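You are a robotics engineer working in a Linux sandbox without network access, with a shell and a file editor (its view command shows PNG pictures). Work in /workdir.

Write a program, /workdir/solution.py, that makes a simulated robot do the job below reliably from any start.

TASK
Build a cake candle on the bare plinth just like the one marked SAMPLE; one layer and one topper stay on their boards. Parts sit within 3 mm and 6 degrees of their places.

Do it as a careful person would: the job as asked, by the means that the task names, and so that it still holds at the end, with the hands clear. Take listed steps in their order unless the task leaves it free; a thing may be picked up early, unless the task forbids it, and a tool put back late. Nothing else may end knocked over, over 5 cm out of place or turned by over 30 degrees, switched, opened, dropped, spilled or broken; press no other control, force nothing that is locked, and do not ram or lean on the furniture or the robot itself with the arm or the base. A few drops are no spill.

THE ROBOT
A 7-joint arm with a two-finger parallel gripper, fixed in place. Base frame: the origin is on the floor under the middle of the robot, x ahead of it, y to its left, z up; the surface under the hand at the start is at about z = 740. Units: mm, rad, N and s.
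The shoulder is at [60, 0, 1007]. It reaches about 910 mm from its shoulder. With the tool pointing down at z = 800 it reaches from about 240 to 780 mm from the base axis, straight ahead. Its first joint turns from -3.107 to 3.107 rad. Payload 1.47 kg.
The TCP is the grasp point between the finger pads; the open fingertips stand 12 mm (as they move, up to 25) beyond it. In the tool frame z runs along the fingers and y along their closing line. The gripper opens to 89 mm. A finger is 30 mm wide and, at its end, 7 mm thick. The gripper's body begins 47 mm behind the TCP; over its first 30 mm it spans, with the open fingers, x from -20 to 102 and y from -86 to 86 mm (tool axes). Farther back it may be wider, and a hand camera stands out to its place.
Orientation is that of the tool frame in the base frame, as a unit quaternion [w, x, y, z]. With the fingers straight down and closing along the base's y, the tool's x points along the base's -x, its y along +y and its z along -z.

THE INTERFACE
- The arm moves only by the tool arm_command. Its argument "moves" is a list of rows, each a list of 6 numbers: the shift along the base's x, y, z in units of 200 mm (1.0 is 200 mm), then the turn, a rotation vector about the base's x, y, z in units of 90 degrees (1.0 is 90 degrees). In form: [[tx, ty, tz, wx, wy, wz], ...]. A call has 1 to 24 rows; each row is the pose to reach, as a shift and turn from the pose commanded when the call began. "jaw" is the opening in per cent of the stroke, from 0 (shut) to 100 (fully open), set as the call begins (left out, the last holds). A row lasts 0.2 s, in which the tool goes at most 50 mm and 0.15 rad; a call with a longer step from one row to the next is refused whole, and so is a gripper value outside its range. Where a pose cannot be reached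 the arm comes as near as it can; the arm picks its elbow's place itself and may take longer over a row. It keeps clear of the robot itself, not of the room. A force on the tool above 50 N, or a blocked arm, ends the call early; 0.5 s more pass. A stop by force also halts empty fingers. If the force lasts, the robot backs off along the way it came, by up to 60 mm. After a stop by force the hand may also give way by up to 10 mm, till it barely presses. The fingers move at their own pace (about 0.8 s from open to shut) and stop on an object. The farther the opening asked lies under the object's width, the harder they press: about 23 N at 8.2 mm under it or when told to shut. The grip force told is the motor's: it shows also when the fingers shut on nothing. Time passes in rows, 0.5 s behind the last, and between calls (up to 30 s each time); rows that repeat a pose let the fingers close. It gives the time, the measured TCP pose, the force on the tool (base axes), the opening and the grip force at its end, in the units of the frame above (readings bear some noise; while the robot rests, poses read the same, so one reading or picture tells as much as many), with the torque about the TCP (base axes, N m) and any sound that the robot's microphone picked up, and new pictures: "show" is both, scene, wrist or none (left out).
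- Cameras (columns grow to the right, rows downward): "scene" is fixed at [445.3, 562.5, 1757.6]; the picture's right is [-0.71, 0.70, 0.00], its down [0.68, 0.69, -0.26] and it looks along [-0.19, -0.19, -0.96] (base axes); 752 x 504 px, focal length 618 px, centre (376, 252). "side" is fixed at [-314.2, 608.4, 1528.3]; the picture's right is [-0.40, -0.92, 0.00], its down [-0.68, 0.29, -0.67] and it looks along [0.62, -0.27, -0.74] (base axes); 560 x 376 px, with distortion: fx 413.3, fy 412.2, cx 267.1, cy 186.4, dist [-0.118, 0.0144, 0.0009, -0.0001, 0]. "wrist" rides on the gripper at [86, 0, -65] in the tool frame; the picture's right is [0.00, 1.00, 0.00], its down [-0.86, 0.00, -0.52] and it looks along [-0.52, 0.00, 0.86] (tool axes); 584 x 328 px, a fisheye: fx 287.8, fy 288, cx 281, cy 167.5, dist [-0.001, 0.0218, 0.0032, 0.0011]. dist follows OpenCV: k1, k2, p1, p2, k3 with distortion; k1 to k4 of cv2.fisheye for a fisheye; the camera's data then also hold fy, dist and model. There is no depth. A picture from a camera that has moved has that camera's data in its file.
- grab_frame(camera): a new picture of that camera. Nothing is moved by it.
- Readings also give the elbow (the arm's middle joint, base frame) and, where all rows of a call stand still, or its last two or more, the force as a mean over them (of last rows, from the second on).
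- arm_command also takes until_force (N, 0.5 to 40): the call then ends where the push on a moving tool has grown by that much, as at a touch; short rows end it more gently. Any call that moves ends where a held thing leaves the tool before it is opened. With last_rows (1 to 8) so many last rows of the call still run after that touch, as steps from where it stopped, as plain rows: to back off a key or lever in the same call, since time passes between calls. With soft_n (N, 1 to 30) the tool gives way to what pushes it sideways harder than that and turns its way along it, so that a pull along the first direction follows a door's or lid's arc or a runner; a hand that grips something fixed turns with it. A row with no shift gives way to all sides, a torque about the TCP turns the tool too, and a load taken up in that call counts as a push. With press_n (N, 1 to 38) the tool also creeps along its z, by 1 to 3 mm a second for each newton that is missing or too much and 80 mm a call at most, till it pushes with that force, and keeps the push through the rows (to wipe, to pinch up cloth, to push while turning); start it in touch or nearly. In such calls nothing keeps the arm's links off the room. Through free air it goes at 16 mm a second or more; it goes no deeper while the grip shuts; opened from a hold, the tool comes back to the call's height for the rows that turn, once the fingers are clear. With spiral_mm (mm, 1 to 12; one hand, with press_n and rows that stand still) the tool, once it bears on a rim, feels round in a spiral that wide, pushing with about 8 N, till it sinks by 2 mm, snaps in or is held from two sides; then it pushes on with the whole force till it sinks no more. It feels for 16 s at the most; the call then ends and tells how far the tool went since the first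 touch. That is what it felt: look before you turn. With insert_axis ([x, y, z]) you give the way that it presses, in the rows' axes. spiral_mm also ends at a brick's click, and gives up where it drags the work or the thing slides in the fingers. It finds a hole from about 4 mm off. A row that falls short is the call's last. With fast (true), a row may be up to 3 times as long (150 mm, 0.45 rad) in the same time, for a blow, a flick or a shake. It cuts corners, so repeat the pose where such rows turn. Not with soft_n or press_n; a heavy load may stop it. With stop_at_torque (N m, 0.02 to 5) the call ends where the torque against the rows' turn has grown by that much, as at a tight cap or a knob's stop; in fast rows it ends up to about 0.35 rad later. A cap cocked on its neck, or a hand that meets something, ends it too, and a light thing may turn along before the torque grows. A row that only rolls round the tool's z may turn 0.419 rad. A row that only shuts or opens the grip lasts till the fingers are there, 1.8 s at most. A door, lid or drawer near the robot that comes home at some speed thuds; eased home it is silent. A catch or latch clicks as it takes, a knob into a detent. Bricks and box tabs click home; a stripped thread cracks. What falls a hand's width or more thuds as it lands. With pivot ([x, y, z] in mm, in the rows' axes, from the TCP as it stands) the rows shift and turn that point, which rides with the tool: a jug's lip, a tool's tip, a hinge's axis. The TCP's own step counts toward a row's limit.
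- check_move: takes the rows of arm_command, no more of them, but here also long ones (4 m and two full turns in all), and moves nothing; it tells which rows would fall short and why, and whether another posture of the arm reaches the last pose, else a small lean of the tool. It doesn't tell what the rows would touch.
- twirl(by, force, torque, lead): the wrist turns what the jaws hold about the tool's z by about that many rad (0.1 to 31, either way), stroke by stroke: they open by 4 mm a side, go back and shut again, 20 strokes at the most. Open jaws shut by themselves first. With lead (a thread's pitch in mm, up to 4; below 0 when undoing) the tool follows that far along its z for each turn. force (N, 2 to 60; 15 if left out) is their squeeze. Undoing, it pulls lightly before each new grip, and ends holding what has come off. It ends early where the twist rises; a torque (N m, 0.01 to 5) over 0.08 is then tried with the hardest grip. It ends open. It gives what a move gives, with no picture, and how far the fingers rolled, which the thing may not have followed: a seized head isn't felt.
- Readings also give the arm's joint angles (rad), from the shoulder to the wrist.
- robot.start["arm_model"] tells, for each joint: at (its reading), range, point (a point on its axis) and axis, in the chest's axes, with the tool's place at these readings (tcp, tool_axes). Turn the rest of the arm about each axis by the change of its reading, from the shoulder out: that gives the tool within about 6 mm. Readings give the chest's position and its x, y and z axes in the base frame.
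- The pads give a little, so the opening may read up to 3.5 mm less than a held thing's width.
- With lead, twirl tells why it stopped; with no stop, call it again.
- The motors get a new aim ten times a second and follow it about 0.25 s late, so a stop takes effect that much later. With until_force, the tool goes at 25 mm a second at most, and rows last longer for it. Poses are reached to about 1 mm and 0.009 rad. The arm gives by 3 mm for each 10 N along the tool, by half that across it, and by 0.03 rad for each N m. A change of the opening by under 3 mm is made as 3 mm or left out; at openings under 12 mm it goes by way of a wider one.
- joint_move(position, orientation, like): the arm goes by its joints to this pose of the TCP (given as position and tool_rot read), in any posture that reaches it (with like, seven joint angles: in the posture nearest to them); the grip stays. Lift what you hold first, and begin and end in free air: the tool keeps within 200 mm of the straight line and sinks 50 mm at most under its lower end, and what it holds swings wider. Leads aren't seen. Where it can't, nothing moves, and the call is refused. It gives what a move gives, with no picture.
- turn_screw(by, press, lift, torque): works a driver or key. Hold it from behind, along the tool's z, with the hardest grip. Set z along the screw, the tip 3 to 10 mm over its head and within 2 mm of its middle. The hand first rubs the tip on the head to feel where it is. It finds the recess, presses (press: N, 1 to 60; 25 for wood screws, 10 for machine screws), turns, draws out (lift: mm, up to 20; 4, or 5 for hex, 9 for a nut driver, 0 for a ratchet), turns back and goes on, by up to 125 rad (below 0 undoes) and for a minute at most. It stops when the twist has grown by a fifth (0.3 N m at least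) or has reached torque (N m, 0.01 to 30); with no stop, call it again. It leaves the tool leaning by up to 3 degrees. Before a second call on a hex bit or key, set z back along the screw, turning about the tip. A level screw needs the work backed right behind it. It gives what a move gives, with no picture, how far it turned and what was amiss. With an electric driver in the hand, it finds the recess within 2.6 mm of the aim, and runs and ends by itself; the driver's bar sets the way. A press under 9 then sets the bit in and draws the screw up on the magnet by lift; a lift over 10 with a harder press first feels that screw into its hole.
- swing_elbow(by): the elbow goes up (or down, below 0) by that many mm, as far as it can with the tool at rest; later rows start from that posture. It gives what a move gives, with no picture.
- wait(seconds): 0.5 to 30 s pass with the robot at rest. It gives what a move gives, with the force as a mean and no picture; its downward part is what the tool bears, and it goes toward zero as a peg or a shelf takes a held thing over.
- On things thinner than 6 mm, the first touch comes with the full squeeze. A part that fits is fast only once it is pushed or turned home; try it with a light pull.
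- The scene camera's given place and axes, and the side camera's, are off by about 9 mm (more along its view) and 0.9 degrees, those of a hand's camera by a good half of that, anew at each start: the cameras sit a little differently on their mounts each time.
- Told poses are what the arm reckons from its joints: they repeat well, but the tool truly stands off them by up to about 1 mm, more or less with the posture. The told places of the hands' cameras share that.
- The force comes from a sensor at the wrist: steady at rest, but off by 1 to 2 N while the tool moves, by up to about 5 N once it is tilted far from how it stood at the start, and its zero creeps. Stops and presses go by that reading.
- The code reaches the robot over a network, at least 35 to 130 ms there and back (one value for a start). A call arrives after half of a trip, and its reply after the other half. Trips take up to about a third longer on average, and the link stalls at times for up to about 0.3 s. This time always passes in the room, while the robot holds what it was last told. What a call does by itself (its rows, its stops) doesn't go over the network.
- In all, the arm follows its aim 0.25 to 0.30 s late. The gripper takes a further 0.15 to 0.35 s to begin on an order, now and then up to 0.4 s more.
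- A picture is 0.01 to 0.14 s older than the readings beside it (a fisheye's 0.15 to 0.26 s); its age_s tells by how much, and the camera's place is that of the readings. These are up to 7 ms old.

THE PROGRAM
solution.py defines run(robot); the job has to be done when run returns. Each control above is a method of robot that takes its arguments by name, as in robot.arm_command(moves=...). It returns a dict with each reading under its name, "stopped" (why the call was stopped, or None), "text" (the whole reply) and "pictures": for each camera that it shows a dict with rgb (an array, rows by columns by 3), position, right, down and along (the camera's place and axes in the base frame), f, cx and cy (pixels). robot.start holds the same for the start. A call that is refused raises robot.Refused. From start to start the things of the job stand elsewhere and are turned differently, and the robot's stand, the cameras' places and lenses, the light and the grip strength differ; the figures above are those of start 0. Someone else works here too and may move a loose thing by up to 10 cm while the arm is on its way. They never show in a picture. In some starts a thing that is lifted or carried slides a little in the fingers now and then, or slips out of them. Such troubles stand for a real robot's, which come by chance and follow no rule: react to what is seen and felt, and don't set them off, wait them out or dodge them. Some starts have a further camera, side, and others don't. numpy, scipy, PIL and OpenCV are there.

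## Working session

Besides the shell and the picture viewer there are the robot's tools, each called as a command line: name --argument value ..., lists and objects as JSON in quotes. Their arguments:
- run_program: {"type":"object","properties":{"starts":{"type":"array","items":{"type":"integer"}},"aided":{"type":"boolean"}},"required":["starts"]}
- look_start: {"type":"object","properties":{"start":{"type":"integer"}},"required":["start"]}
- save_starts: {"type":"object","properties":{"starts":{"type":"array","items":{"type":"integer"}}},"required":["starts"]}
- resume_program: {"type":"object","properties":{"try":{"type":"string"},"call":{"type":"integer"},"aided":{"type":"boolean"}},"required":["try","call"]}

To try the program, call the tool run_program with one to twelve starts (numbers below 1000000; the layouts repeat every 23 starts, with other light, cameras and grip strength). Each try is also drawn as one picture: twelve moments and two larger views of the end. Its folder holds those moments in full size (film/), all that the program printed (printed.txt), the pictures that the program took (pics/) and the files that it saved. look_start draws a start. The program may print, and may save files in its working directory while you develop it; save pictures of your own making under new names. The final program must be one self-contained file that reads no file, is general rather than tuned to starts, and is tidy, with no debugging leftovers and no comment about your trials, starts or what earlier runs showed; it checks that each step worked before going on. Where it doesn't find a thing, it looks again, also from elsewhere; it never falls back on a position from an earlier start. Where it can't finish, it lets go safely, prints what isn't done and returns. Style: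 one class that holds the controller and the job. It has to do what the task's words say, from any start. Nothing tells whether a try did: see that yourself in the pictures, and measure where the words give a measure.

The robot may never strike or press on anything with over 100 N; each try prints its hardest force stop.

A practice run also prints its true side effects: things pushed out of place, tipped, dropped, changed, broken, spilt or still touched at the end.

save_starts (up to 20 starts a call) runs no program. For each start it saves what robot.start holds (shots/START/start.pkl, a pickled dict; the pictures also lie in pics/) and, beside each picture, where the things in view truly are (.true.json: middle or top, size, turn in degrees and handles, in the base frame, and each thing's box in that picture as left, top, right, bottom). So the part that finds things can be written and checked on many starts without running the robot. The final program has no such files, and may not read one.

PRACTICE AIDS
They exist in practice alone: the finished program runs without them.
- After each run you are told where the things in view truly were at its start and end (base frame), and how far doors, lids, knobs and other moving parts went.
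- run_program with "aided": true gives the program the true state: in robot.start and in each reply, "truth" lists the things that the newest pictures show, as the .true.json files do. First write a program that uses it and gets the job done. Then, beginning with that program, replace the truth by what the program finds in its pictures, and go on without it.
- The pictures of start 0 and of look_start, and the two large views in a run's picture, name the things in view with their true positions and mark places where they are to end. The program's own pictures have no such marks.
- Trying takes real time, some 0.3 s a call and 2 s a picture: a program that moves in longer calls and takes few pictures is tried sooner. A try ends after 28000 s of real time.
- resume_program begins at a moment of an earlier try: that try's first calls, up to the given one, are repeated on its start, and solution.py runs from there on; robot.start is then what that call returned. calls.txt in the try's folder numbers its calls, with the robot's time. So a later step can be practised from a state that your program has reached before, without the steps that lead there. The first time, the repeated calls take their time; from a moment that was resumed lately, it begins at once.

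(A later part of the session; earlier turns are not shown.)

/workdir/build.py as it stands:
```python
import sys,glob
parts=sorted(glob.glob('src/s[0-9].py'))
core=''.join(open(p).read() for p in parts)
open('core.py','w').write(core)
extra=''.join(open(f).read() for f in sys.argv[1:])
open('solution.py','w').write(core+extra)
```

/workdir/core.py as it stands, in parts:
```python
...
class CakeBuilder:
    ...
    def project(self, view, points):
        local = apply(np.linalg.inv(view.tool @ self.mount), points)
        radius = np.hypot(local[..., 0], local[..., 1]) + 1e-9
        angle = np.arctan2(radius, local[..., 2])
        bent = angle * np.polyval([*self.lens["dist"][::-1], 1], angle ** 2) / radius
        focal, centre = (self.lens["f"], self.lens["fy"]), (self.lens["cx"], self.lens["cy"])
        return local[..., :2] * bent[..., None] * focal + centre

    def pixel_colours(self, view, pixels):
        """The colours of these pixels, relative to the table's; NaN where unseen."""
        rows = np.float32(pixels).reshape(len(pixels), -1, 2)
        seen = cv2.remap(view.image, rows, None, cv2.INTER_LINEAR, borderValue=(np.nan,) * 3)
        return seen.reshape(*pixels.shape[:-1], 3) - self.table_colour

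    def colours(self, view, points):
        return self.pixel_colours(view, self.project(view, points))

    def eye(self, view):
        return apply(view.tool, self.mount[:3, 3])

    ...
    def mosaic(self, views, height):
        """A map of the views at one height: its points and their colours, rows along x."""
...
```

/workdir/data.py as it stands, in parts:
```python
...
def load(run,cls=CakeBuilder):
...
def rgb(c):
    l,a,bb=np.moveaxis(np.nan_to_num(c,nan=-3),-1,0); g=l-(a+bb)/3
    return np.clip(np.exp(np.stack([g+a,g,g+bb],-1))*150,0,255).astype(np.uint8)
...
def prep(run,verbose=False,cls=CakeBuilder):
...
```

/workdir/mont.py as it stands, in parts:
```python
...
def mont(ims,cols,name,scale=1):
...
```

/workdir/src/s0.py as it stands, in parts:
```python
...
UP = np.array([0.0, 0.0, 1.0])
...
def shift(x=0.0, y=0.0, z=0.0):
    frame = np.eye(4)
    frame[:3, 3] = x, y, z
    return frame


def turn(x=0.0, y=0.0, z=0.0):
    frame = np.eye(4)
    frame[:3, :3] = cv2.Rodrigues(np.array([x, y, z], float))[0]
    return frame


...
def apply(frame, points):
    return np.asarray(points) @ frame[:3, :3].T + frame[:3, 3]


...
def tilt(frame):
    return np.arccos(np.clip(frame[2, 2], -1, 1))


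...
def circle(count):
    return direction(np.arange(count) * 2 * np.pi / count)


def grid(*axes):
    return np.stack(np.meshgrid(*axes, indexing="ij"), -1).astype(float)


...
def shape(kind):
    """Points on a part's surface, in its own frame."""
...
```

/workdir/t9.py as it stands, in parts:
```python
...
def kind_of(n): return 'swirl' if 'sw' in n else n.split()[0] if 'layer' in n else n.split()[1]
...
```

```bash
cd /workdir && python3 build.py && python3 t9.py && cat t10.py mont.py && python3 - <<'E'
import json
d=json.load(open('shots/0/pics/000_scene.true.json')) if False else None
import glob
print(glob.glob('shots/0/pics/*'))
d=json.load(open(glob.glob('shots/0/pics/*scene*.true.json')[0]))
for t in (d if isinstance(d,list) else d['things']): print({k:v for k,v in t.items() if k!='box'})
E
```

```text
009_start101 sw0 tilt 154.0 [[0.51, 0.0], [0.5, 128.0], [0.63, 154.0]]
009_start101 wax macaron tilt 180.0 [[0.91, 0.0], [0.92, 180.0], [0.92, 178.0]]
009_start101 wax blueberry tilt 180.0 [[0.84, 0.0], [0.84, 180.0], [0.84, 179.0]]
009_start102 sw0 tilt 155.0 [[0.48, 0.0], [0.48, 128.0], [0.59, 155.0]]
009_start102 wax macaron tilt 180.0 [[0.92, 0.0], [0.92, 180.0], [0.93, 177.0]]
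009_start102 wax blueberry tilt 180.0 [[0.79, 0.0], [0.8, 180.0], [0.8, 177.0]]
009_start103 sw0 tilt 152.0 [[0.46, 0.0], [0.47, 128.0], [0.57, 152.0]]
009_start103 sw1 tilt 128.0 [[0.44, 0.0], [0.48, 128.0], [0.52, 151.0]]
009_start103 wax macaron tilt 180.0 [[0.91, 0.0], [0.91, 180.0], [0.91, 179.0]]
009_start103 wax heart tilt 92.0 [[0.46, 0.0], [0.47, 92.0], [0.52, 90.0]]
009_start103 wax blueberry tilt 180.0 [[0.79, 0.0], [0.8, 180.0], [0.8, 178.0]]
009_start106 sw1 tilt 158.0 [[0.48, 0.0], [0.46, 128.0], [0.61, 158.0]]
009_start106 wax heart tilt 93.0 [[0.4, 0.0], [0.45, 92.0], [0.5, 93.0]]
009_start106 wax blueberry tilt 180.0 [[0.81, 0.0], [0.81, 180.0], [0.81, 178.0]]
009_start110 sw0 tilt 128.0 [[0.43, 0.0], [0.48, 128.0], [0.47, 154.0]]
009_start110 sw1 tilt 154.0 [[0.42, 0.0], [0.44, 128.0], [0.51, 154.0]]
009_start110 wax macaron tilt 180.0 [[0.84, 0.0], [0.84, 180.0], [0.84, 179.0]]
009_start110 wax blueberry tilt 180.0 [[0.72, 0.0], [0.73, 180.0], [0.72, 179.0]]
009_start113 sw0 tilt 128.0 [[0.44, 0.0], [0.44, 128.0], [0.46, 168.0]]
009_start113 wax macaron tilt 180.0 [[0.87, 0.0], [0.87, 180.0], [0.91, 175.0]]
009_start113 wax heart tilt 92.0 [[0.45, 0.0], [0.47, 92.0], [0.51, 89.0]]
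009_start113 wax blueberry tilt 180.0 [[0.77, 0.0], [0.77, 180.0], [0.76, 177.0]]
brown      6 mean [-0.06  0.4   0.54 -0.09  0.83] max [1.   1.26 1.9  0.45] minq 0.81
pink       6 mean [ 0.06  0.39  0.65 -0.1   0.91] max [1.06 1.04 2.07 0.36] minq 0.88
yellow     6 mean [-0.4   0.18  2.26  0.02  0.85] max [1.03 0.76 3.62 0.45] minq 0.8
cream      6 mean [ 0.21  0.36  0.77 -0.08  0.9 ] max [0.74 1.51 1.55 0.38] minq 0.85
white      6 mean [-0.36  0.09  1.04 -0.04  0.9 ] max [1.46 0.73 1.66 0.52] minq 0.88
swirl      12 mean [-0.44  0.01  0.19  0.    0.51] max [2.31 1.46 5.81 0.  ] minq 0.42
macaron    6 mean [0.04 0.06 9.03 0.   0.9 ] max [ 1.24  0.52 11.11  0.  ] minq 0.84
heart      6 mean [ 1.2   0.76  3.18 -0.4   0.48] max [ 8.78  4.4   8.59 12.47] minq 0.46
strawberry 6 mean [-0.6  -0.29 -0.88  0.    0.72] max [1.36 1.01 3.64 0.  ] minq 0.5
blueberry  6 mean [-0.2  -0.07  9.88  0.    0.79] max [ 0.71  0.39 10.93  0.  ] minq 0.73
green      6 mean [-0.27  0.23  1.37 -0.    0.88] max [1.13 0.89 2.49 0.43] minq 0.84
13.843186616897583
111 swirl 90 90.0 [-0.4  0.5  0.2] 0.87 [[0.61, 0.0], [0.87, 90.0], [0.88, 87.0]]
111 swirl 90 90.0 [-0.2  0.9  0.4] 0.72 [[0.61, 0.0], [0.72, 90.0], [0.72, 87.0]]
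111 macaron 0 180.0 [ 0.1 -0.3  8.8] 0.86 [[0.86, 0.0], [0.86, 180.0], [0.87, 176.0]]
111 heart 0 92.0 [8.9 5.  4.8] 0.44 [[0.38, 0.0], [0.44, 92.0], [0.46, 90.0]]
111 strawberry 0 0.0 [-0.8 -0.1 -4.6] 0.48 [[0.48, 0.0], [0.37, 101.0], [0.49, 178.0]]
111 blueberry 151 150.0 [-0.8 -0.   0.2] 0.87 [[0.77, 0.0], [0.87, 150.0], [0.9, 153.0]]
111 pink 15 17.0 [-0.7  0.1 -1.1] 0.9 [0.79, 0.9, 17.0]
111 yellow 12 12.0 [-0.6  0.1  0.5] 0.88 [0.74, 0.88, 12.0]
114 swirl 0 0.0 [-0.7  0.1 -0.4] 0.87 [[0.87, 0.0], [0.76, 128.0], [0.83, 151.0]]
114 swirl 0 0.0 [-1.   0.5 -0.6] 0.71 [[0.71, 0.0], [0.64, 128.0], [0.7, 147.0]]
114 macaron 90 90.0 [-8.8 -5.5 -1.3] 0.43 [[0.36, 0.0], [0.43, 90.0], [0.36, 23.0]]
114 heart 92 102.0 [-0.5  0.1 -1.6] 0.87 [[0.41, 0.0], [0.75, 92.0], [0.87, 102.0]]
114 strawberry 101 112.0 [-0.2 -0.5 -2.7] 0.69 [[0.38, 0.0], [0.61, 101.0], [0.69, 112.0]]
114 blueberry 174 180.0 [0.1 0.  0.8] 0.85 [[0.84, 0.0], [0.85, 180.0], [0.85, 176.0]]
114 pink 11 10.0 [-0.8  0.3 -0.6] 0.9 [0.79, 0.9, 10.0]
114 yellow 17 15.0 [-1.5 -0.6  1. ] 0.85 [0.76, 0.85, 15.0]
115 swirl 0 0.0 [-0.2 -0.5  4.8] 0.54 [[0.54, 0.0], [0.48, 90.0], [0.52, 69.0]]
115 swirl 128 128.0 [ 0.4 -0.3  0.6] 0.75 [[0.65, 0.0], [0.75, 128.0], [0.76, 134.0]]
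115 macaron 90 90.0 [ 0.6 -0.7  0.8] 0.65 [[0.39, 0.0], [0.65, 90.0], [0.65, 109.0]]
115 heart 92 92.0 [ 0.3 -0.9 -2.5] 0.64 [[0.38, 0.0], [0.64, 92.0], [0.69, 103.0]]
115 strawberry 101 110.0 [ 0.4  0.3 -1.2] 0.7 [[0.34, 0.0], [0.63, 101.0], [0.7, 110.0]]
115 blueberry 180 180.0 [-0.  -0.1  0.7] 0.9 [[0.9, 0.0], [0.9, 180.0], [0.9, 179.0]]
115 pink 12 15.0 [ 0.3 -0.7  1.4] 0.9 [0.72, 0.9, 15.0]
115 yellow 14 14.0 [0.4 0.2 0.1] 0.87 [0.76, 0.87, 14.0]
from t9 import *
def tile(b,v,kind,c):
    px=b.project(v,c); span=np.arange(-27,27,1/3); pix=px+grid(span,span)[...,::-1]; col=b.pixel_colours(v,pix)
    tint=np.array(COLOURS[kind][1:]); d=np.linalg.norm(col[...,1:]-tint,axis=-1)/np.hypot(*tint)
    im=rgb(col)
    for th,k in((0.5,(0,255,0)),):
        cs,_=cv2.findContours(np.uint8(d<th),cv2.RETR_LIST,cv2.CHAIN_APPROX_NONE); cv2.drawContours(im,cs,-1,k,1)
    return im
ims=[]
for run in('009_start101','009_start106'):
    b,V,K=prep(run)
    for n in('sw0','sw1','wax heart','wax strawberry','wax macaron','wax blueberry'):
        v=[v for v in V if v.tag=='part:'+n][0]; ims.append(tile(b,v,kind_of(n),np.array(K[n]['centre'])))
    for v in [v for v in V if v.tag=='part:brown wax layer']:
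        print([(s.mean(0)-K['brown wax layer']['centre'])[:2].round().tolist() for s in b.sightings('brown',v,764)])
for run in R10:
    b,V,K=prep(run)
    for n,t,vs in list(dropped(V))[:6]: ims.append(tile(b,vs[0],kind_of(n),np.array(t['centre'])))
mont(ims,6,'v/a.png')
import pickle,cv2,numpy as np,sys
def mont(ims,cols,name,scale=1):
    h=max(i.shape[0] for i in ims);w=max(i.shape[1] for i in ims)
    rows=(len(ims)+cols-1)//cols
    o=np.zeros((rows*h,cols*w,3),np.uint8)
    for k,i in enumerate(ims):
        o[k//cols*h:k//cols*h+i.shape[0],k%cols*w:k%cols*w+i.shape[1]]=i
    if scale!=1:o=cv2.resize(o,None,fx=scale,fy=scale,interpolation=cv2.INTER_CUBIC if scale>1 else cv2.INTER_AREA)
    cv2.imwrite(name,o[:,:,::-1])
['shots/0/pics/000_wrist.true.json', 'shots/0/pics/000_scene.png', 'shots/0/pics/000_side.true.json', 'shots/0/pics/000_wrist.json', 'shots/0/pics/000_scene.json', 'shots/0/pics/000_scene.true.json', 'shots/0/pics/000_wrist.png', 'shots/0/pics/000_side.json', 'shots/0/pics/000_side.png']
{'name': 'cake plinth', 'centre': [406.0, 480.0, 791.0], 'size': [172.0, 80.0, 103.0], 'yaw': -131.0, 'tilt': 0, 'foot_top_z': [740.0, 843.0]}
{'name': 'brown wax layer', 'centre': [548.0, 394.0, 758.0], 'size': [136.0, 50.0, 12.0], 'yaw': -36.0, 'tilt': 0, 'foot_top_z': [752.0, 764.0]}
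{'name': 'pink wax layer', 'centre': [455.0, 264.0, 758.0], 'size': [136.0, 50.0, 12.0], 'yaw': -36.0, 'tilt': 0, 'foot_top_z': [752.0, 764.0]}
{'name': 'yellow wax layer', 'centre': [150.0, 637.0, 758.0], 'size': [136.0, 50.0, 12.0], 'yaw': -57.0, 'tilt': 0, 'foot_top_z': [752.0, 764.0]}
{'name': 'cream wax layer', 'centre': [502.0, 329.0, 758.0], 'size': [136.0, 50.0, 12.0], 'yaw': -36.0, 'tilt': 0, 'foot_top_z': [752.0, 764.0]}
{'name': 'white wax layer', 'centre': [217.0, 681.0, 758.0], 'size': [136.0, 50.0, 12.0], 'yaw': -57.0, 'tilt': 0, 'foot_top_z': [752.0, 764.0]}
{'name': 'cream swirl', 'centre': [95.0, 600.0, 761.0], 'size': [22.0, 22.0, 18.0], 'yaw': -57.0, 'tilt': 0, 'foot_top_z': [752.0, 770.0]}
{'name': 'cream swirl', 'centre': [417.0, 210.0, 761.0], 'size': [22.0, 22.0, 18.0], 'yaw': -36.0, 'tilt': 0, 'foot_top_z': [752.0, 770.0]}
{'name': 'wax macaron', 'centre': [459.0, 180.0, 756.0], 'size': [22.0, 22.0, 27.0], 'yaw': -36.0, 'tilt': 0, 'foot_top_z': [743.0, 770.0]}
{'name': 'wax heart', 'centre': [374.0, 240.0, 759.0], 'size': [23.0, 13.0, 32.0], 'yaw': -36.0, 'tilt': 0, 'foot_top_z': [743.0, 775.0]}
{'name': 'wax strawberry', 'centre': [66.0, 644.0, 759.0], 'size': [21.0, 21.0, 33.0], 'yaw': -57.0, 'tilt': 0, 'foot_top_z': [743.0, 776.0]}
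{'name': 'wax blueberry', 'centre': [123.0, 557.0, 756.0], 'size': [19.0, 19.0, 26.0], 'yaw': -57.0, 'tilt': 0, 'foot_top_z': [743.0, 769.0]}
{'name': 'macaron layer board', 'centre': [482.0, 301.0, 751.0], 'size': [168.0, 296.0, 22.0], 'yaw': -36.0, 'tilt': 0, 'foot_top_z': [740.0, 762.0]}
{'name': 'strawberry layer board', 'centre': [188.0, 662.0, 751.0], 'size': [168.0, 296.0, 22.0], 'yaw': -57.0, 'tilt': 0, 'foot_top_z': [740.0, 762.0]}
{'name': 'sample cake candle', 'centre': [500.0, 621.0, 791.0], 'size': [172.0, 80.0, 103.0], 'yaw': -53.0, 'tilt': 0, 'foot_top_z': [740.0, 843.0]}
```

```bash
cd /workdir && cat > t11.py <<'E'
from t9 import *
def true_frame(kind,t):
    z=shape(kind)[:,2]; return shift(t['centre'][0],t['centre'][1],t['foot_top_z'][0]-z.min())@turn(z=np.radians(t['yaw']))
def tile(b,v,kind,F,sc=5,R=22):
    c=apply(F,[0,0,10]); px=b.project(v,c); s=b.lens['f']/np.linalg.norm(c-b.eye(v)); span=np.arange(-R,R,1/sc)*s
    pix=px+grid(span,span)[...,::-1]; im=rgb(b.pixel_colours(v,pix)).copy()
    P=shape(kind); P=P[P[:,2]>=0] if tilt(F)<.6 else P
    h=cv2.convexHull(np.int32(((b.project(v,apply(F,P))-px)/s*sc+R*sc).round()))
    cv2.polylines(im,[h],True,(0,255,0),1)
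    return im
if __name__=='__main__':
  ims=[]
  b,V,K=prep('009_start101')
  for n in('sw0','sw1','wax heart','wax strawberry','wax macaron'):
    k=kind_of(n); F=true_frame(k,K[n]); c=F[:3,3]
    def el(v): d=b.eye(v)-c; return np.degrees(np.arcsin(d[2]/np.linalg.norm(d))),np.linalg.norm(d)
    vs=[v for v in V if (lambda p:30<p[0]<550 and 20<p[1]<230)(b.project(v,c))]
    own=[v for v in V if v.tag=='part:'+n]
    rest=sorted([v for v in vs if v not in own and el(v)[1]<420],key=lambda v:el(v)[0])[:4]
    print(n,[np.round(el(v)) for v in own+rest])
    ims+=[tile(b,v,k,F) for v in (own+rest+own*2)[:6]]
  mont(ims,6,'v/a.png')
E
python3 t11.py
```

```text
Traceback (most recent call last):
  File "/workdir/t11.py", line 19, in <module>
    rest=sorted([v for v in vs if v not in own and el(v)[1]<420],key=lambda v:el(v)[0])[:4]
                                  ^^^^^^^^^^^^
ValueError: The truth value of an array with more than one element is ambiguous. Use a.any() or a.all()
```

View /workdir/v/a.png

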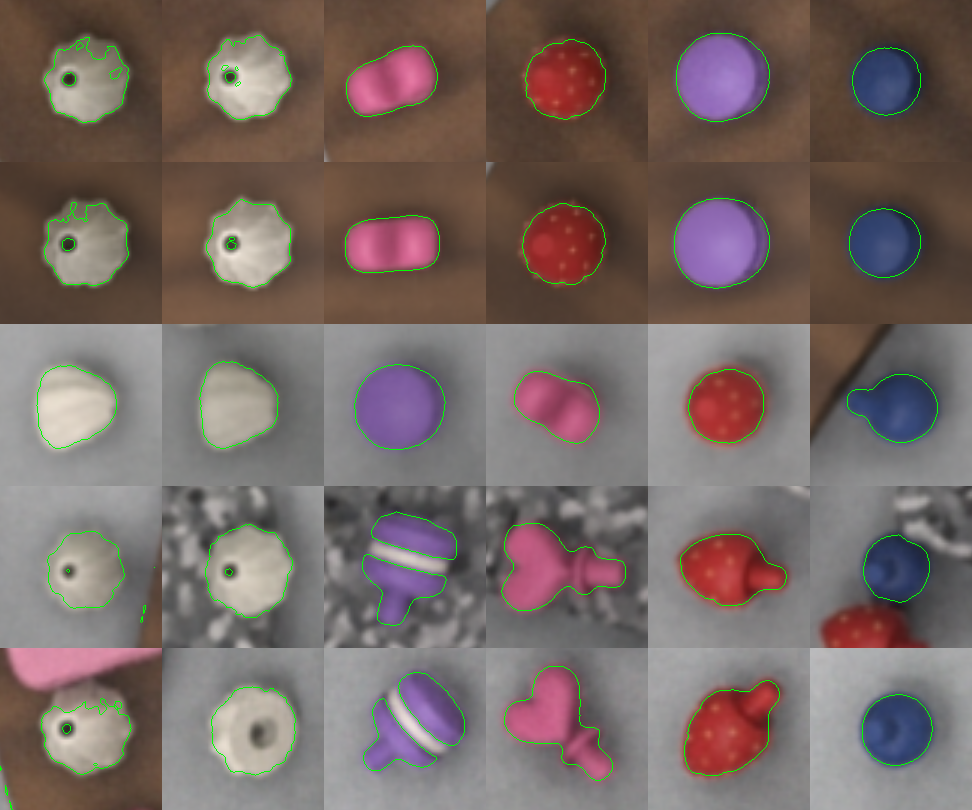

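```bash
cd /workdir && sed -i 's/if v not in own and/if v.tag!="part:"+n and/' t11.py && python3 t11.py
```

```text
sw0 [array([ 72., 239.]), array([ 74., 237.]), array([ 29., 409.]), array([ 52., 388.]), array([ 61., 260.]), array([ 63., 256.])]
sw1 [array([ 72., 240.]), array([ 74., 237.]), array([ 31., 387.]), array([ 62., 258.]), array([ 63., 256.]), array([ 64., 252.])]
wax heart [array([ 72., 239.]), array([ 74., 237.]), array([ 35., 344.]), array([ 42., 296.]), array([ 50., 401.]), array([ 53., 285.])]
wax strawberry [array([ 72., 239.]), array([ 74., 237.]), array([ 46., 316.]), array([ 47., 417.]), array([ 55., 276.]), array([ 63., 255.])]
wax macaron [array([ 72., 240.]), array([ 74., 237.]), array([ 54., 283.]), array([ 58., 269.]), array([ 63., 255.]), array([ 67., 331.])]
```

View /workdir/v/a.png

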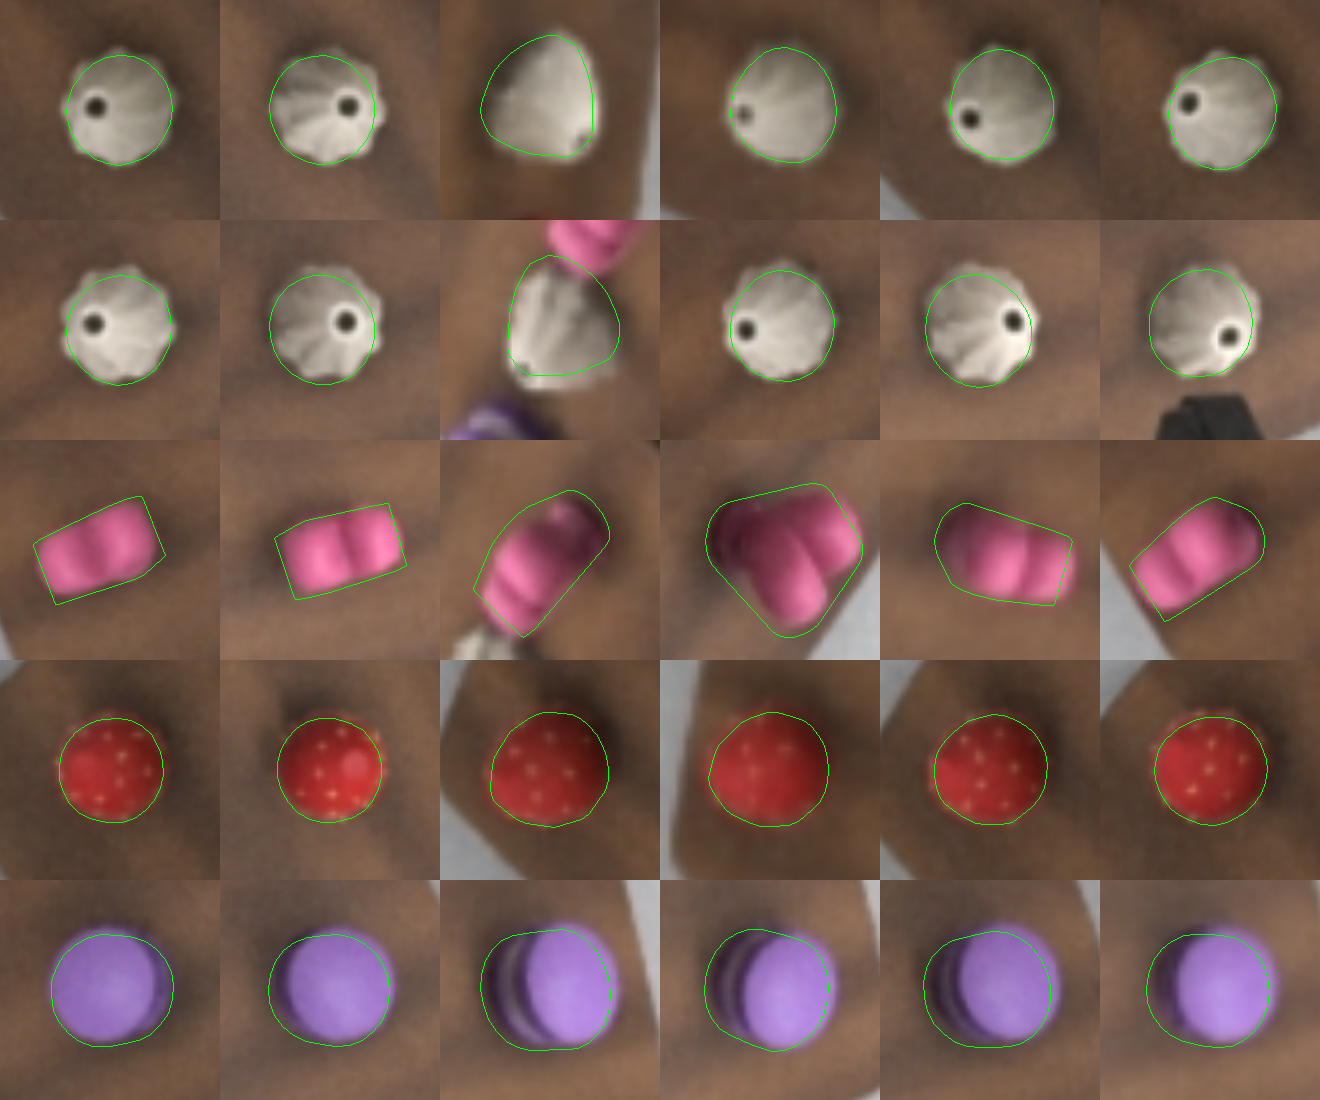

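```bash
cd /workdir && cat > t12.py <<'E'
from t11 import *
import matplotlib; matplotlib.use('Agg'); import matplotlib.pyplot as plt
fig,ax=plt.subplots(2,6,figsize=(17,6)); k=0
for run in R9:
    b,V,K=prep(run)
    vs=[v for v in V if v.tag in('part:sw0','part:sw1')]
    if not vs: continue
    for v in vs:
        F=true_frame('swirl',K[v.tag[5:]])
        for r,c in((8,'b'),(9.5,'c'),(14.5,'r'),(18,'y')):
            col=b.colours(v,apply(F,circle(60)*r+UP*4.5)[None])[0]
            ax[0,k].plot(col[:,1],col[:,0],c+'.',ms=2); ax[1,k].plot(col[:,1],col[:,2],c+'.',ms=2)
    k+=1
plt.tight_layout(); plt.savefig('v/a.png',dpi=70)
E
python3 t12.py
```

```text
Traceback (most recent call last):
  File "/workdir/t12.py", line 2, in <module>
    import matplotlib; matplotlib.use('Agg'); import matplotlib.pyplot as plt
    ^^^^^^^^^^^^^^^^^
ModuleNotFoundError: No module named 'matplotlib'
```

View /workdir/v/a.png

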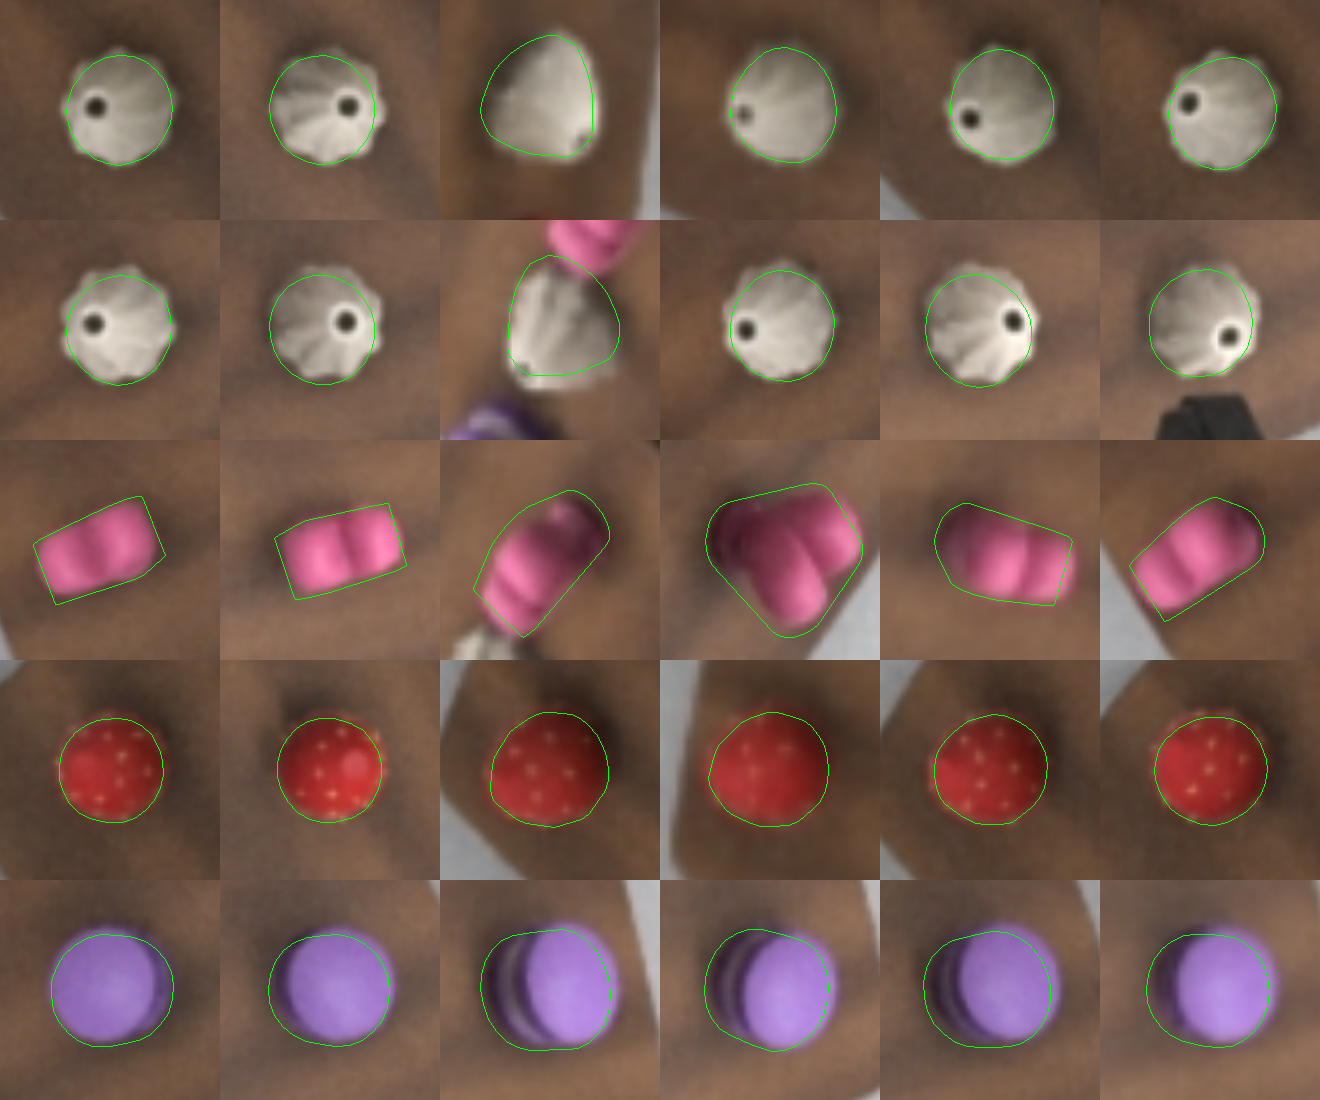

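```bash
cd /workdir && cat > t12.py <<'E'
from t11 import *
for run in R9:
    b,V,K=prep(run)
    vs=[v for v in V if v.tag in('part:sw0','part:sw1')]
    if not vs: continue
    out=[]
    for r in (8,9.5,15):
        C=np.concatenate([b.colours(v,apply(true_frame('swirl',K[v.tag[5:]]),circle(60)*r+UP*4.5)[None])[0] for v in vs])
        out.append(np.percentile(C,(3,50,97),axis=0).T.round(2).tolist())
    print(run[-3:],*out,sep='\n   ')
E
python3 t12.py
```

```text
101
   [[-0.37, 0.05, 0.35], [0.03, 0.05, 0.11], [-0.15, -0.08, -0.04]]
   [[-0.49, -0.05, 0.32], [0.04, 0.07, 0.13], [-0.16, -0.08, -0.06]]
   [[-1.02, -0.66, -0.45], [0.21, 0.26, 0.3], [-0.27, -0.2, -0.14]]
102
   [[-0.44, -0.02, 0.31], [0.04, 0.05, 0.09], [-0.15, -0.09, -0.05]]
   [[-0.5, -0.04, 0.25], [0.04, 0.07, 0.1], [-0.15, -0.09, -0.07]]
   [[-1.02, -0.65, -0.49], [0.21, 0.25, 0.29], [-0.28, -0.19, -0.14]]
103
   [[-0.43, 0.01, 0.29], [0.04, 0.06, 0.1], [-0.14, -0.09, -0.07]]
   [[-0.5, -0.05, 0.25], [0.04, 0.07, 0.11], [-0.14, -0.09, -0.07]]
   [[-0.99, -0.63, -0.52], [0.21, 0.25, 0.29], [-0.26, -0.2, -0.13]]
106
   [[-0.38, -0.02, 0.35], [0.04, 0.06, 0.1], [-0.15, -0.08, -0.06]]
   [[-0.44, -0.05, 0.27], [0.04, 0.06, 0.1], [-0.15, -0.09, -0.06]]
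   [[-1.03, -0.64, -0.5], [0.21, 0.25, 0.29], [-0.27, -0.2, -0.14]]
110
   [[-0.52, -0.0, 0.34], [0.04, 0.06, 0.1], [-0.15, -0.08, -0.06]]
   [[-0.6, -0.04, 0.24], [0.05, 0.07, 0.11], [-0.15, -0.09, -0.07]]
   [[-1.04, -0.69, -0.42], [0.22, 0.26, 0.28], [-0.26, -0.2, -0.13]]
113
   [[-0.34, 0.04, 0.34], [0.04, 0.06, 0.09], [-0.14, -0.08, -0.06]]
   [[-0.38, -0.02, 0.26], [0.05, 0.07, 0.1], [-0.14, -0.08, -0.07]]
   [[-0.92, -0.63, -0.38], [0.21, 0.25, 0.28], [-0.26, -0.19, -0.13]]
```

```bash
cd /workdir && ls runs/007_start0 runs/007_start8 && ls runs/007_start0/pics | head -8 && head -c 2500 runs/007_start0/printed.txt && echo ------ && head -c 1800 runs/007_start8/printed.txt && echo ----- && head -c 1800 runs/007_start9/printed.txt
```

```text
runs/007_start0:
calls.txt
film
film.png
log.pkl
pics
printed.txt
solution.py

runs/007_start8:
calls.txt
film
film.png
log.pkl
pics
printed.txt
solution.py
000_scene.json
000_scene.png
000_side.json
000_side.png
000_wrist.json
000_wrist.png
005_wrist.json
005_wrist.png
   brown wax layer lifted [ 0.7 -0.1 18.6] yaw 1 tilt 0 w 50.0
   brown wax layer over [ 0.8 -0.2 24.8] yaw 0 tilt 0 w 50.0
stopped stopped in row 4: the force on the tool changed by as much as was asked; the commanded pose now lies on the row's line, as far along as the tool got
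   brown wax layer down [-0.1  0.5 26.5] yaw 0 tilt 0 w 50.0
   pink wax layer lifted [ 1.  -0.6 18.8] yaw 0 tilt 0 w 50.0
   pink wax layer over [ 0.2  0.  19.1] yaw 0 tilt 1 w 50.0
   pink wax layer down [ 0.5  0.5 19.3] yaw 0 tilt 1 w 50.0
   yellow wax layer lifted [ 0.8  0.2 18.7] yaw 1 tilt 0 w 50.0
   yellow wax layer over [-0.1  0.  18.3] yaw 0 tilt 1 w 50.0
   yellow wax layer down [ 1.  -0.  18.6] yaw 0 tilt 0 w 50.0
   cream wax layer lifted [-0.8 -0.2 18.5] yaw 0 tilt 0 w 50.0
   cream wax layer over [-1.   0.3 18.5] yaw 0 tilt 0 w 50.0
   cream wax layer down [-0.9  0.1 18.8] yaw 0 tilt 0 w 50.0
   white wax layer lifted [-0.2 -0.1 19. ] yaw -1 tilt 0 w 50.0
   white wax layer over [-0.1  0.2 18.7] yaw 0 tilt 0 w 50.0
   white wax layer down [ 0.  -0.  18.6] yaw 0 tilt 0 w 50.0
   sw0 lifted [ 0.2  0.2 17.2] yaw 0 tilt 0 w 21.9
   sw0 over [ 0.7 -0.1 17.6] yaw 1 tilt 0 w 21.9
   sw0 down [ 0.5  0.  17. ] yaw 1 tilt 0 w 21.9
   sw1 lifted [ 0.4  0.6 17.5] yaw 1 tilt 0 w 21.9
stopped stopped in row 4: the held thing left the tool; the commanded pose is now the measured one
time: 151.6
position: [408.5, 287.3, 894.6]
tool_rot: [0.003, 0.996, -0.086, 0.001]
contact_force: [0.5, -0.4, 0.0]
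moment: [0.06, 0.06, 0.01]
gripper_width: 0.0
grasp_force: 18.3
joint angles: [0.819, 0.031, -0.127, 2.224, 0.0, 0.888, 0.864]
elbow: [106.9, 40.0, 1298.0]
joints allow a turn about the tool's z of: [2.094, -3.84]
chest position: [0.2, -0.1, 1007.0]
chest axes: [[1.0, 0.0, -0.0001], [0.0, 1.0, 0.0], [0.0001, 0.0, 1.0]]
heard: thud
stopped in row 4: the held thing left the tool; the commanded pose is now the measured one
   sw1 over [  8.7  36.5 133.8] yaw 45 tilt 0 w 0.0
!! LOST sw1
time: 151.6
position: [408.5, 287.3, 894.6]
tool_rot: [0.003, 0.996, -0.086, 0.001]
contact_force: [0.5, -0.4, 0.0]
moment: [0.06, 0.06, 0.01]
gripper_width: 0.0
grasp_force: 18.3
joint angles: [0.819, 0.031, -0.127, 2.224, 0.0, 0.888, 0.864]
elbow: [106.9, 40.0, 1298.0]
joints allow a turn about the tool's z of: [2.094, -3.84]
chest position: [0.2, -0.1, 1007.0]
chest axes: [[1.0, 0.0, -0.0001], [0.0, 1.0, 0.0], [0.0001, 0.0, 1.0]]
heard: thud
stopped in row 4: the held thing left the tool; the commanded pos------
   brown wax layer lifted [-1.8 -0.3 17.1] yaw 0 tilt 1 w 50.0
   brown wax layer over [-1.3 -0.1 18.4] yaw 0 tilt 0 w 50.0
   brown wax layer down [-1.8 -0.1 18.4] yaw 0 tilt 0 w 50.0
!! MOVED red chime candle 33.5 [950.0, -58.0, 778.0] -45.0 -> [979.0, -86.0, 778.0] -45.0 0
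   pink wax layer lifted [-0.4  0.2 19.5] yaw 0 tilt 0 w 50.0
   pink wax layer over [-0.4  0.2 18.9] yaw 0 tilt 0 w 50.0
   pink wax layer down [-0.6  0.1 19. ] yaw 0 tilt 0 w 50.0
   yellow wax layer lifted [-0.  -0.4 19.4] yaw 0 tilt 0 w 50.0
   yellow wax layer over [-0.7 -0.  18.7] yaw 0 tilt 0 w 50.0
   yellow wax layer down [-0.6 -0.1 19.3] yaw 0 tilt 0 w 50.0
!! MOVED red chime candle 81.9 [979.0, -86.0, 778.0] -45.0 -> [950.0, -58.0, 778.0] -45.0 0
!! MOVED red chime candle 81.9 [950.0, -58.0, 778.0] -45.0 -> [979.0, -86.0, 778.0] -45.0 0
   cream wax layer lifted [-0.3 -0.5 23.2] yaw 0 tilt 1 w 50.0
   cream wax layer over [ 0.1 -0.  23.8] yaw 0 tilt 0 w 50.0
stopped stopped in row 15: the force on the tool changed by as much as was asked; the commanded pose now lies on the row's line, as far along as the tool got
   cream wax layer down [-0.4  0.  23.1] yaw 0 tilt 0 w 50.0
   white wax layer lifted [-1.  -0.1 19.1] yaw 0 tilt 1 w 50.0
   white wax layer over [-0.3  0.7 18.7] yaw 0 tilt 0 w 50.0
   white wax layer down [-0.6 -0.1 18.8] yaw 0 tilt 0 w 50.0
   sw0 lifted [-0.4  0.5 17.5] yaw 0 tilt 0 w 21.9
   sw0 over [-0.9 -0.3 16.9] yaw 0 tilt 0 w 21.9
stopped stopped in row 9: the force on the tool changed by as much as was asked; the commanded pose now lies on the row's line, as far along as the tool got
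   sw0 down [-0.5  0.4 17.2] yaw 0 tilt 0 w 21.9
!! MOVED red chime candle 149.4 [979.0, -86.0, 778.0] -45.0 -> [950.0, -58.0, 778.0] -45.0 0
   sw1 lifted [-0.1 -0.2 17.2] yaw 0 tilt -----
!! MOVED red chime candle 7.9 [950.0, 13.0, 778.0] -45.0 -> [979.0, -16.0, 778.0] -45.0 0
   brown wax layer lifted [  9.4 -35.8 135.3] yaw -17 tilt 0 w 0.0
!! LOST brown wax layer
time: 11.7
position: [683.3, 282.9, 893.2]
tool_rot: [-0.001, 0.969, -0.247, 0.001]
contact_force: [0.1, -0.1, 0.4]
moment: [0.03, 0.03, 0.01]
gripper_width: 0.0
grasp_force: 20.9
joint angles: [3.06, -1.314, -1.611, 0.901, -1.346, 1.695, 1.328]
elbow: [347.0, 29.0, 1079.0]
out of reach, approached as far as the arm can: row 1 (row 1: joint 1 at its end (1 is at the shoulder); short by 12.0 mm and 0.105 rad)
joints allow a turn about the tool's z of: [1.745, -4.363]
chest position: [0.0, -0.0, 1006.9]
chest axes: [[1.0, 0.0, 0.0], [0.0, 1.0, 0.0], [0.0, 0.0, 1.0]]
!! MOVED red chime candle 13.0 [979.0, -16.0, 778.0] -45.0 -> [950.0, 13.0, 778.0] -45.0 0
{'name': 'brown wax layer', 'centre': [709.0, 310.0, 758.0], 'size': [136.0, 50.0, 12.0], 'yaw': -46.0, 'tilt': 0, 'foot_top_z': [752.0, 764.0]}
!! MOVED red chime candle 16.6 [950.0, 13.0, 778.0] -45.0 -> [979.0, -16.0, 778.0] -45.0 0
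   pink wax layer lifted [ 0.5  0.7 18.7] yaw 0 tilt 0 w 49.9
   pink wax layer over [ 0.1 -0.8 19.1] yaw 0 tilt 0 w 49.9
stopped stopped in row 8: the force on the tool changed by as much as was asked; the commanded pose now lies on the row's line, as far along as the tool got
   pink wax layer down [ 0.5  0.  19.6] yaw 0 tilt 0 w 49.9
!! MOVED pink wax layer 34.5 [593.0, 200.0, 758.0] -46.0 -> [425.0, 383.0, 746.0] 133.0 180
   yellow wax layer lifted [ 227.7 -108.6  125.1] yaw -8 tilt 0 w 0.0
!! LOST yellow wax layer
time: 40.8
position: [447.7, 443.7, 883.1]
tool_rot: [0.0, 0.42, 0.907, 0.004]
contact_force: [0.1, 0.1, 0.2]
moment: [-0.01, 0.02, -0.01]
gripper_width: 0.0
grasp_force: 22.6
joint angles: [3.06
```

```bash
cd /workdir && cat > t12.py <<'E'
from t11 import *
ims=[]
for run in R9[:3]+R9[6:9]:
    b,V,K=prep(run); S=[v for v in V if v.tag=='survey']
    P,C=b.mosaic(S,752); ims.append(rgb(C)[::-1,::-1])
mont(ims,3,'v/a.png')
E
python3 t12.py; ls runs/007_start2/film; python3 -c "
from PIL import Image;import glob
for f in glob.glob('runs/007_start2/film/*')[:20]: print(f,Image.open(f).size)" | tail -3
```

```text
00_0s.png
01_20s.png
02_35s.png
03_57s.png
04_78s.png
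05_98s.png
06_113s.png
07_136s.png
08_165s.png
09_195s.png
10_218s.png
11_246s.png
runs/007_start2/film/02_35s.png (640, 400)
runs/007_start2/film/05_98s.png (640, 400)
runs/007_start2/film/03_57s.png (640, 400)
```

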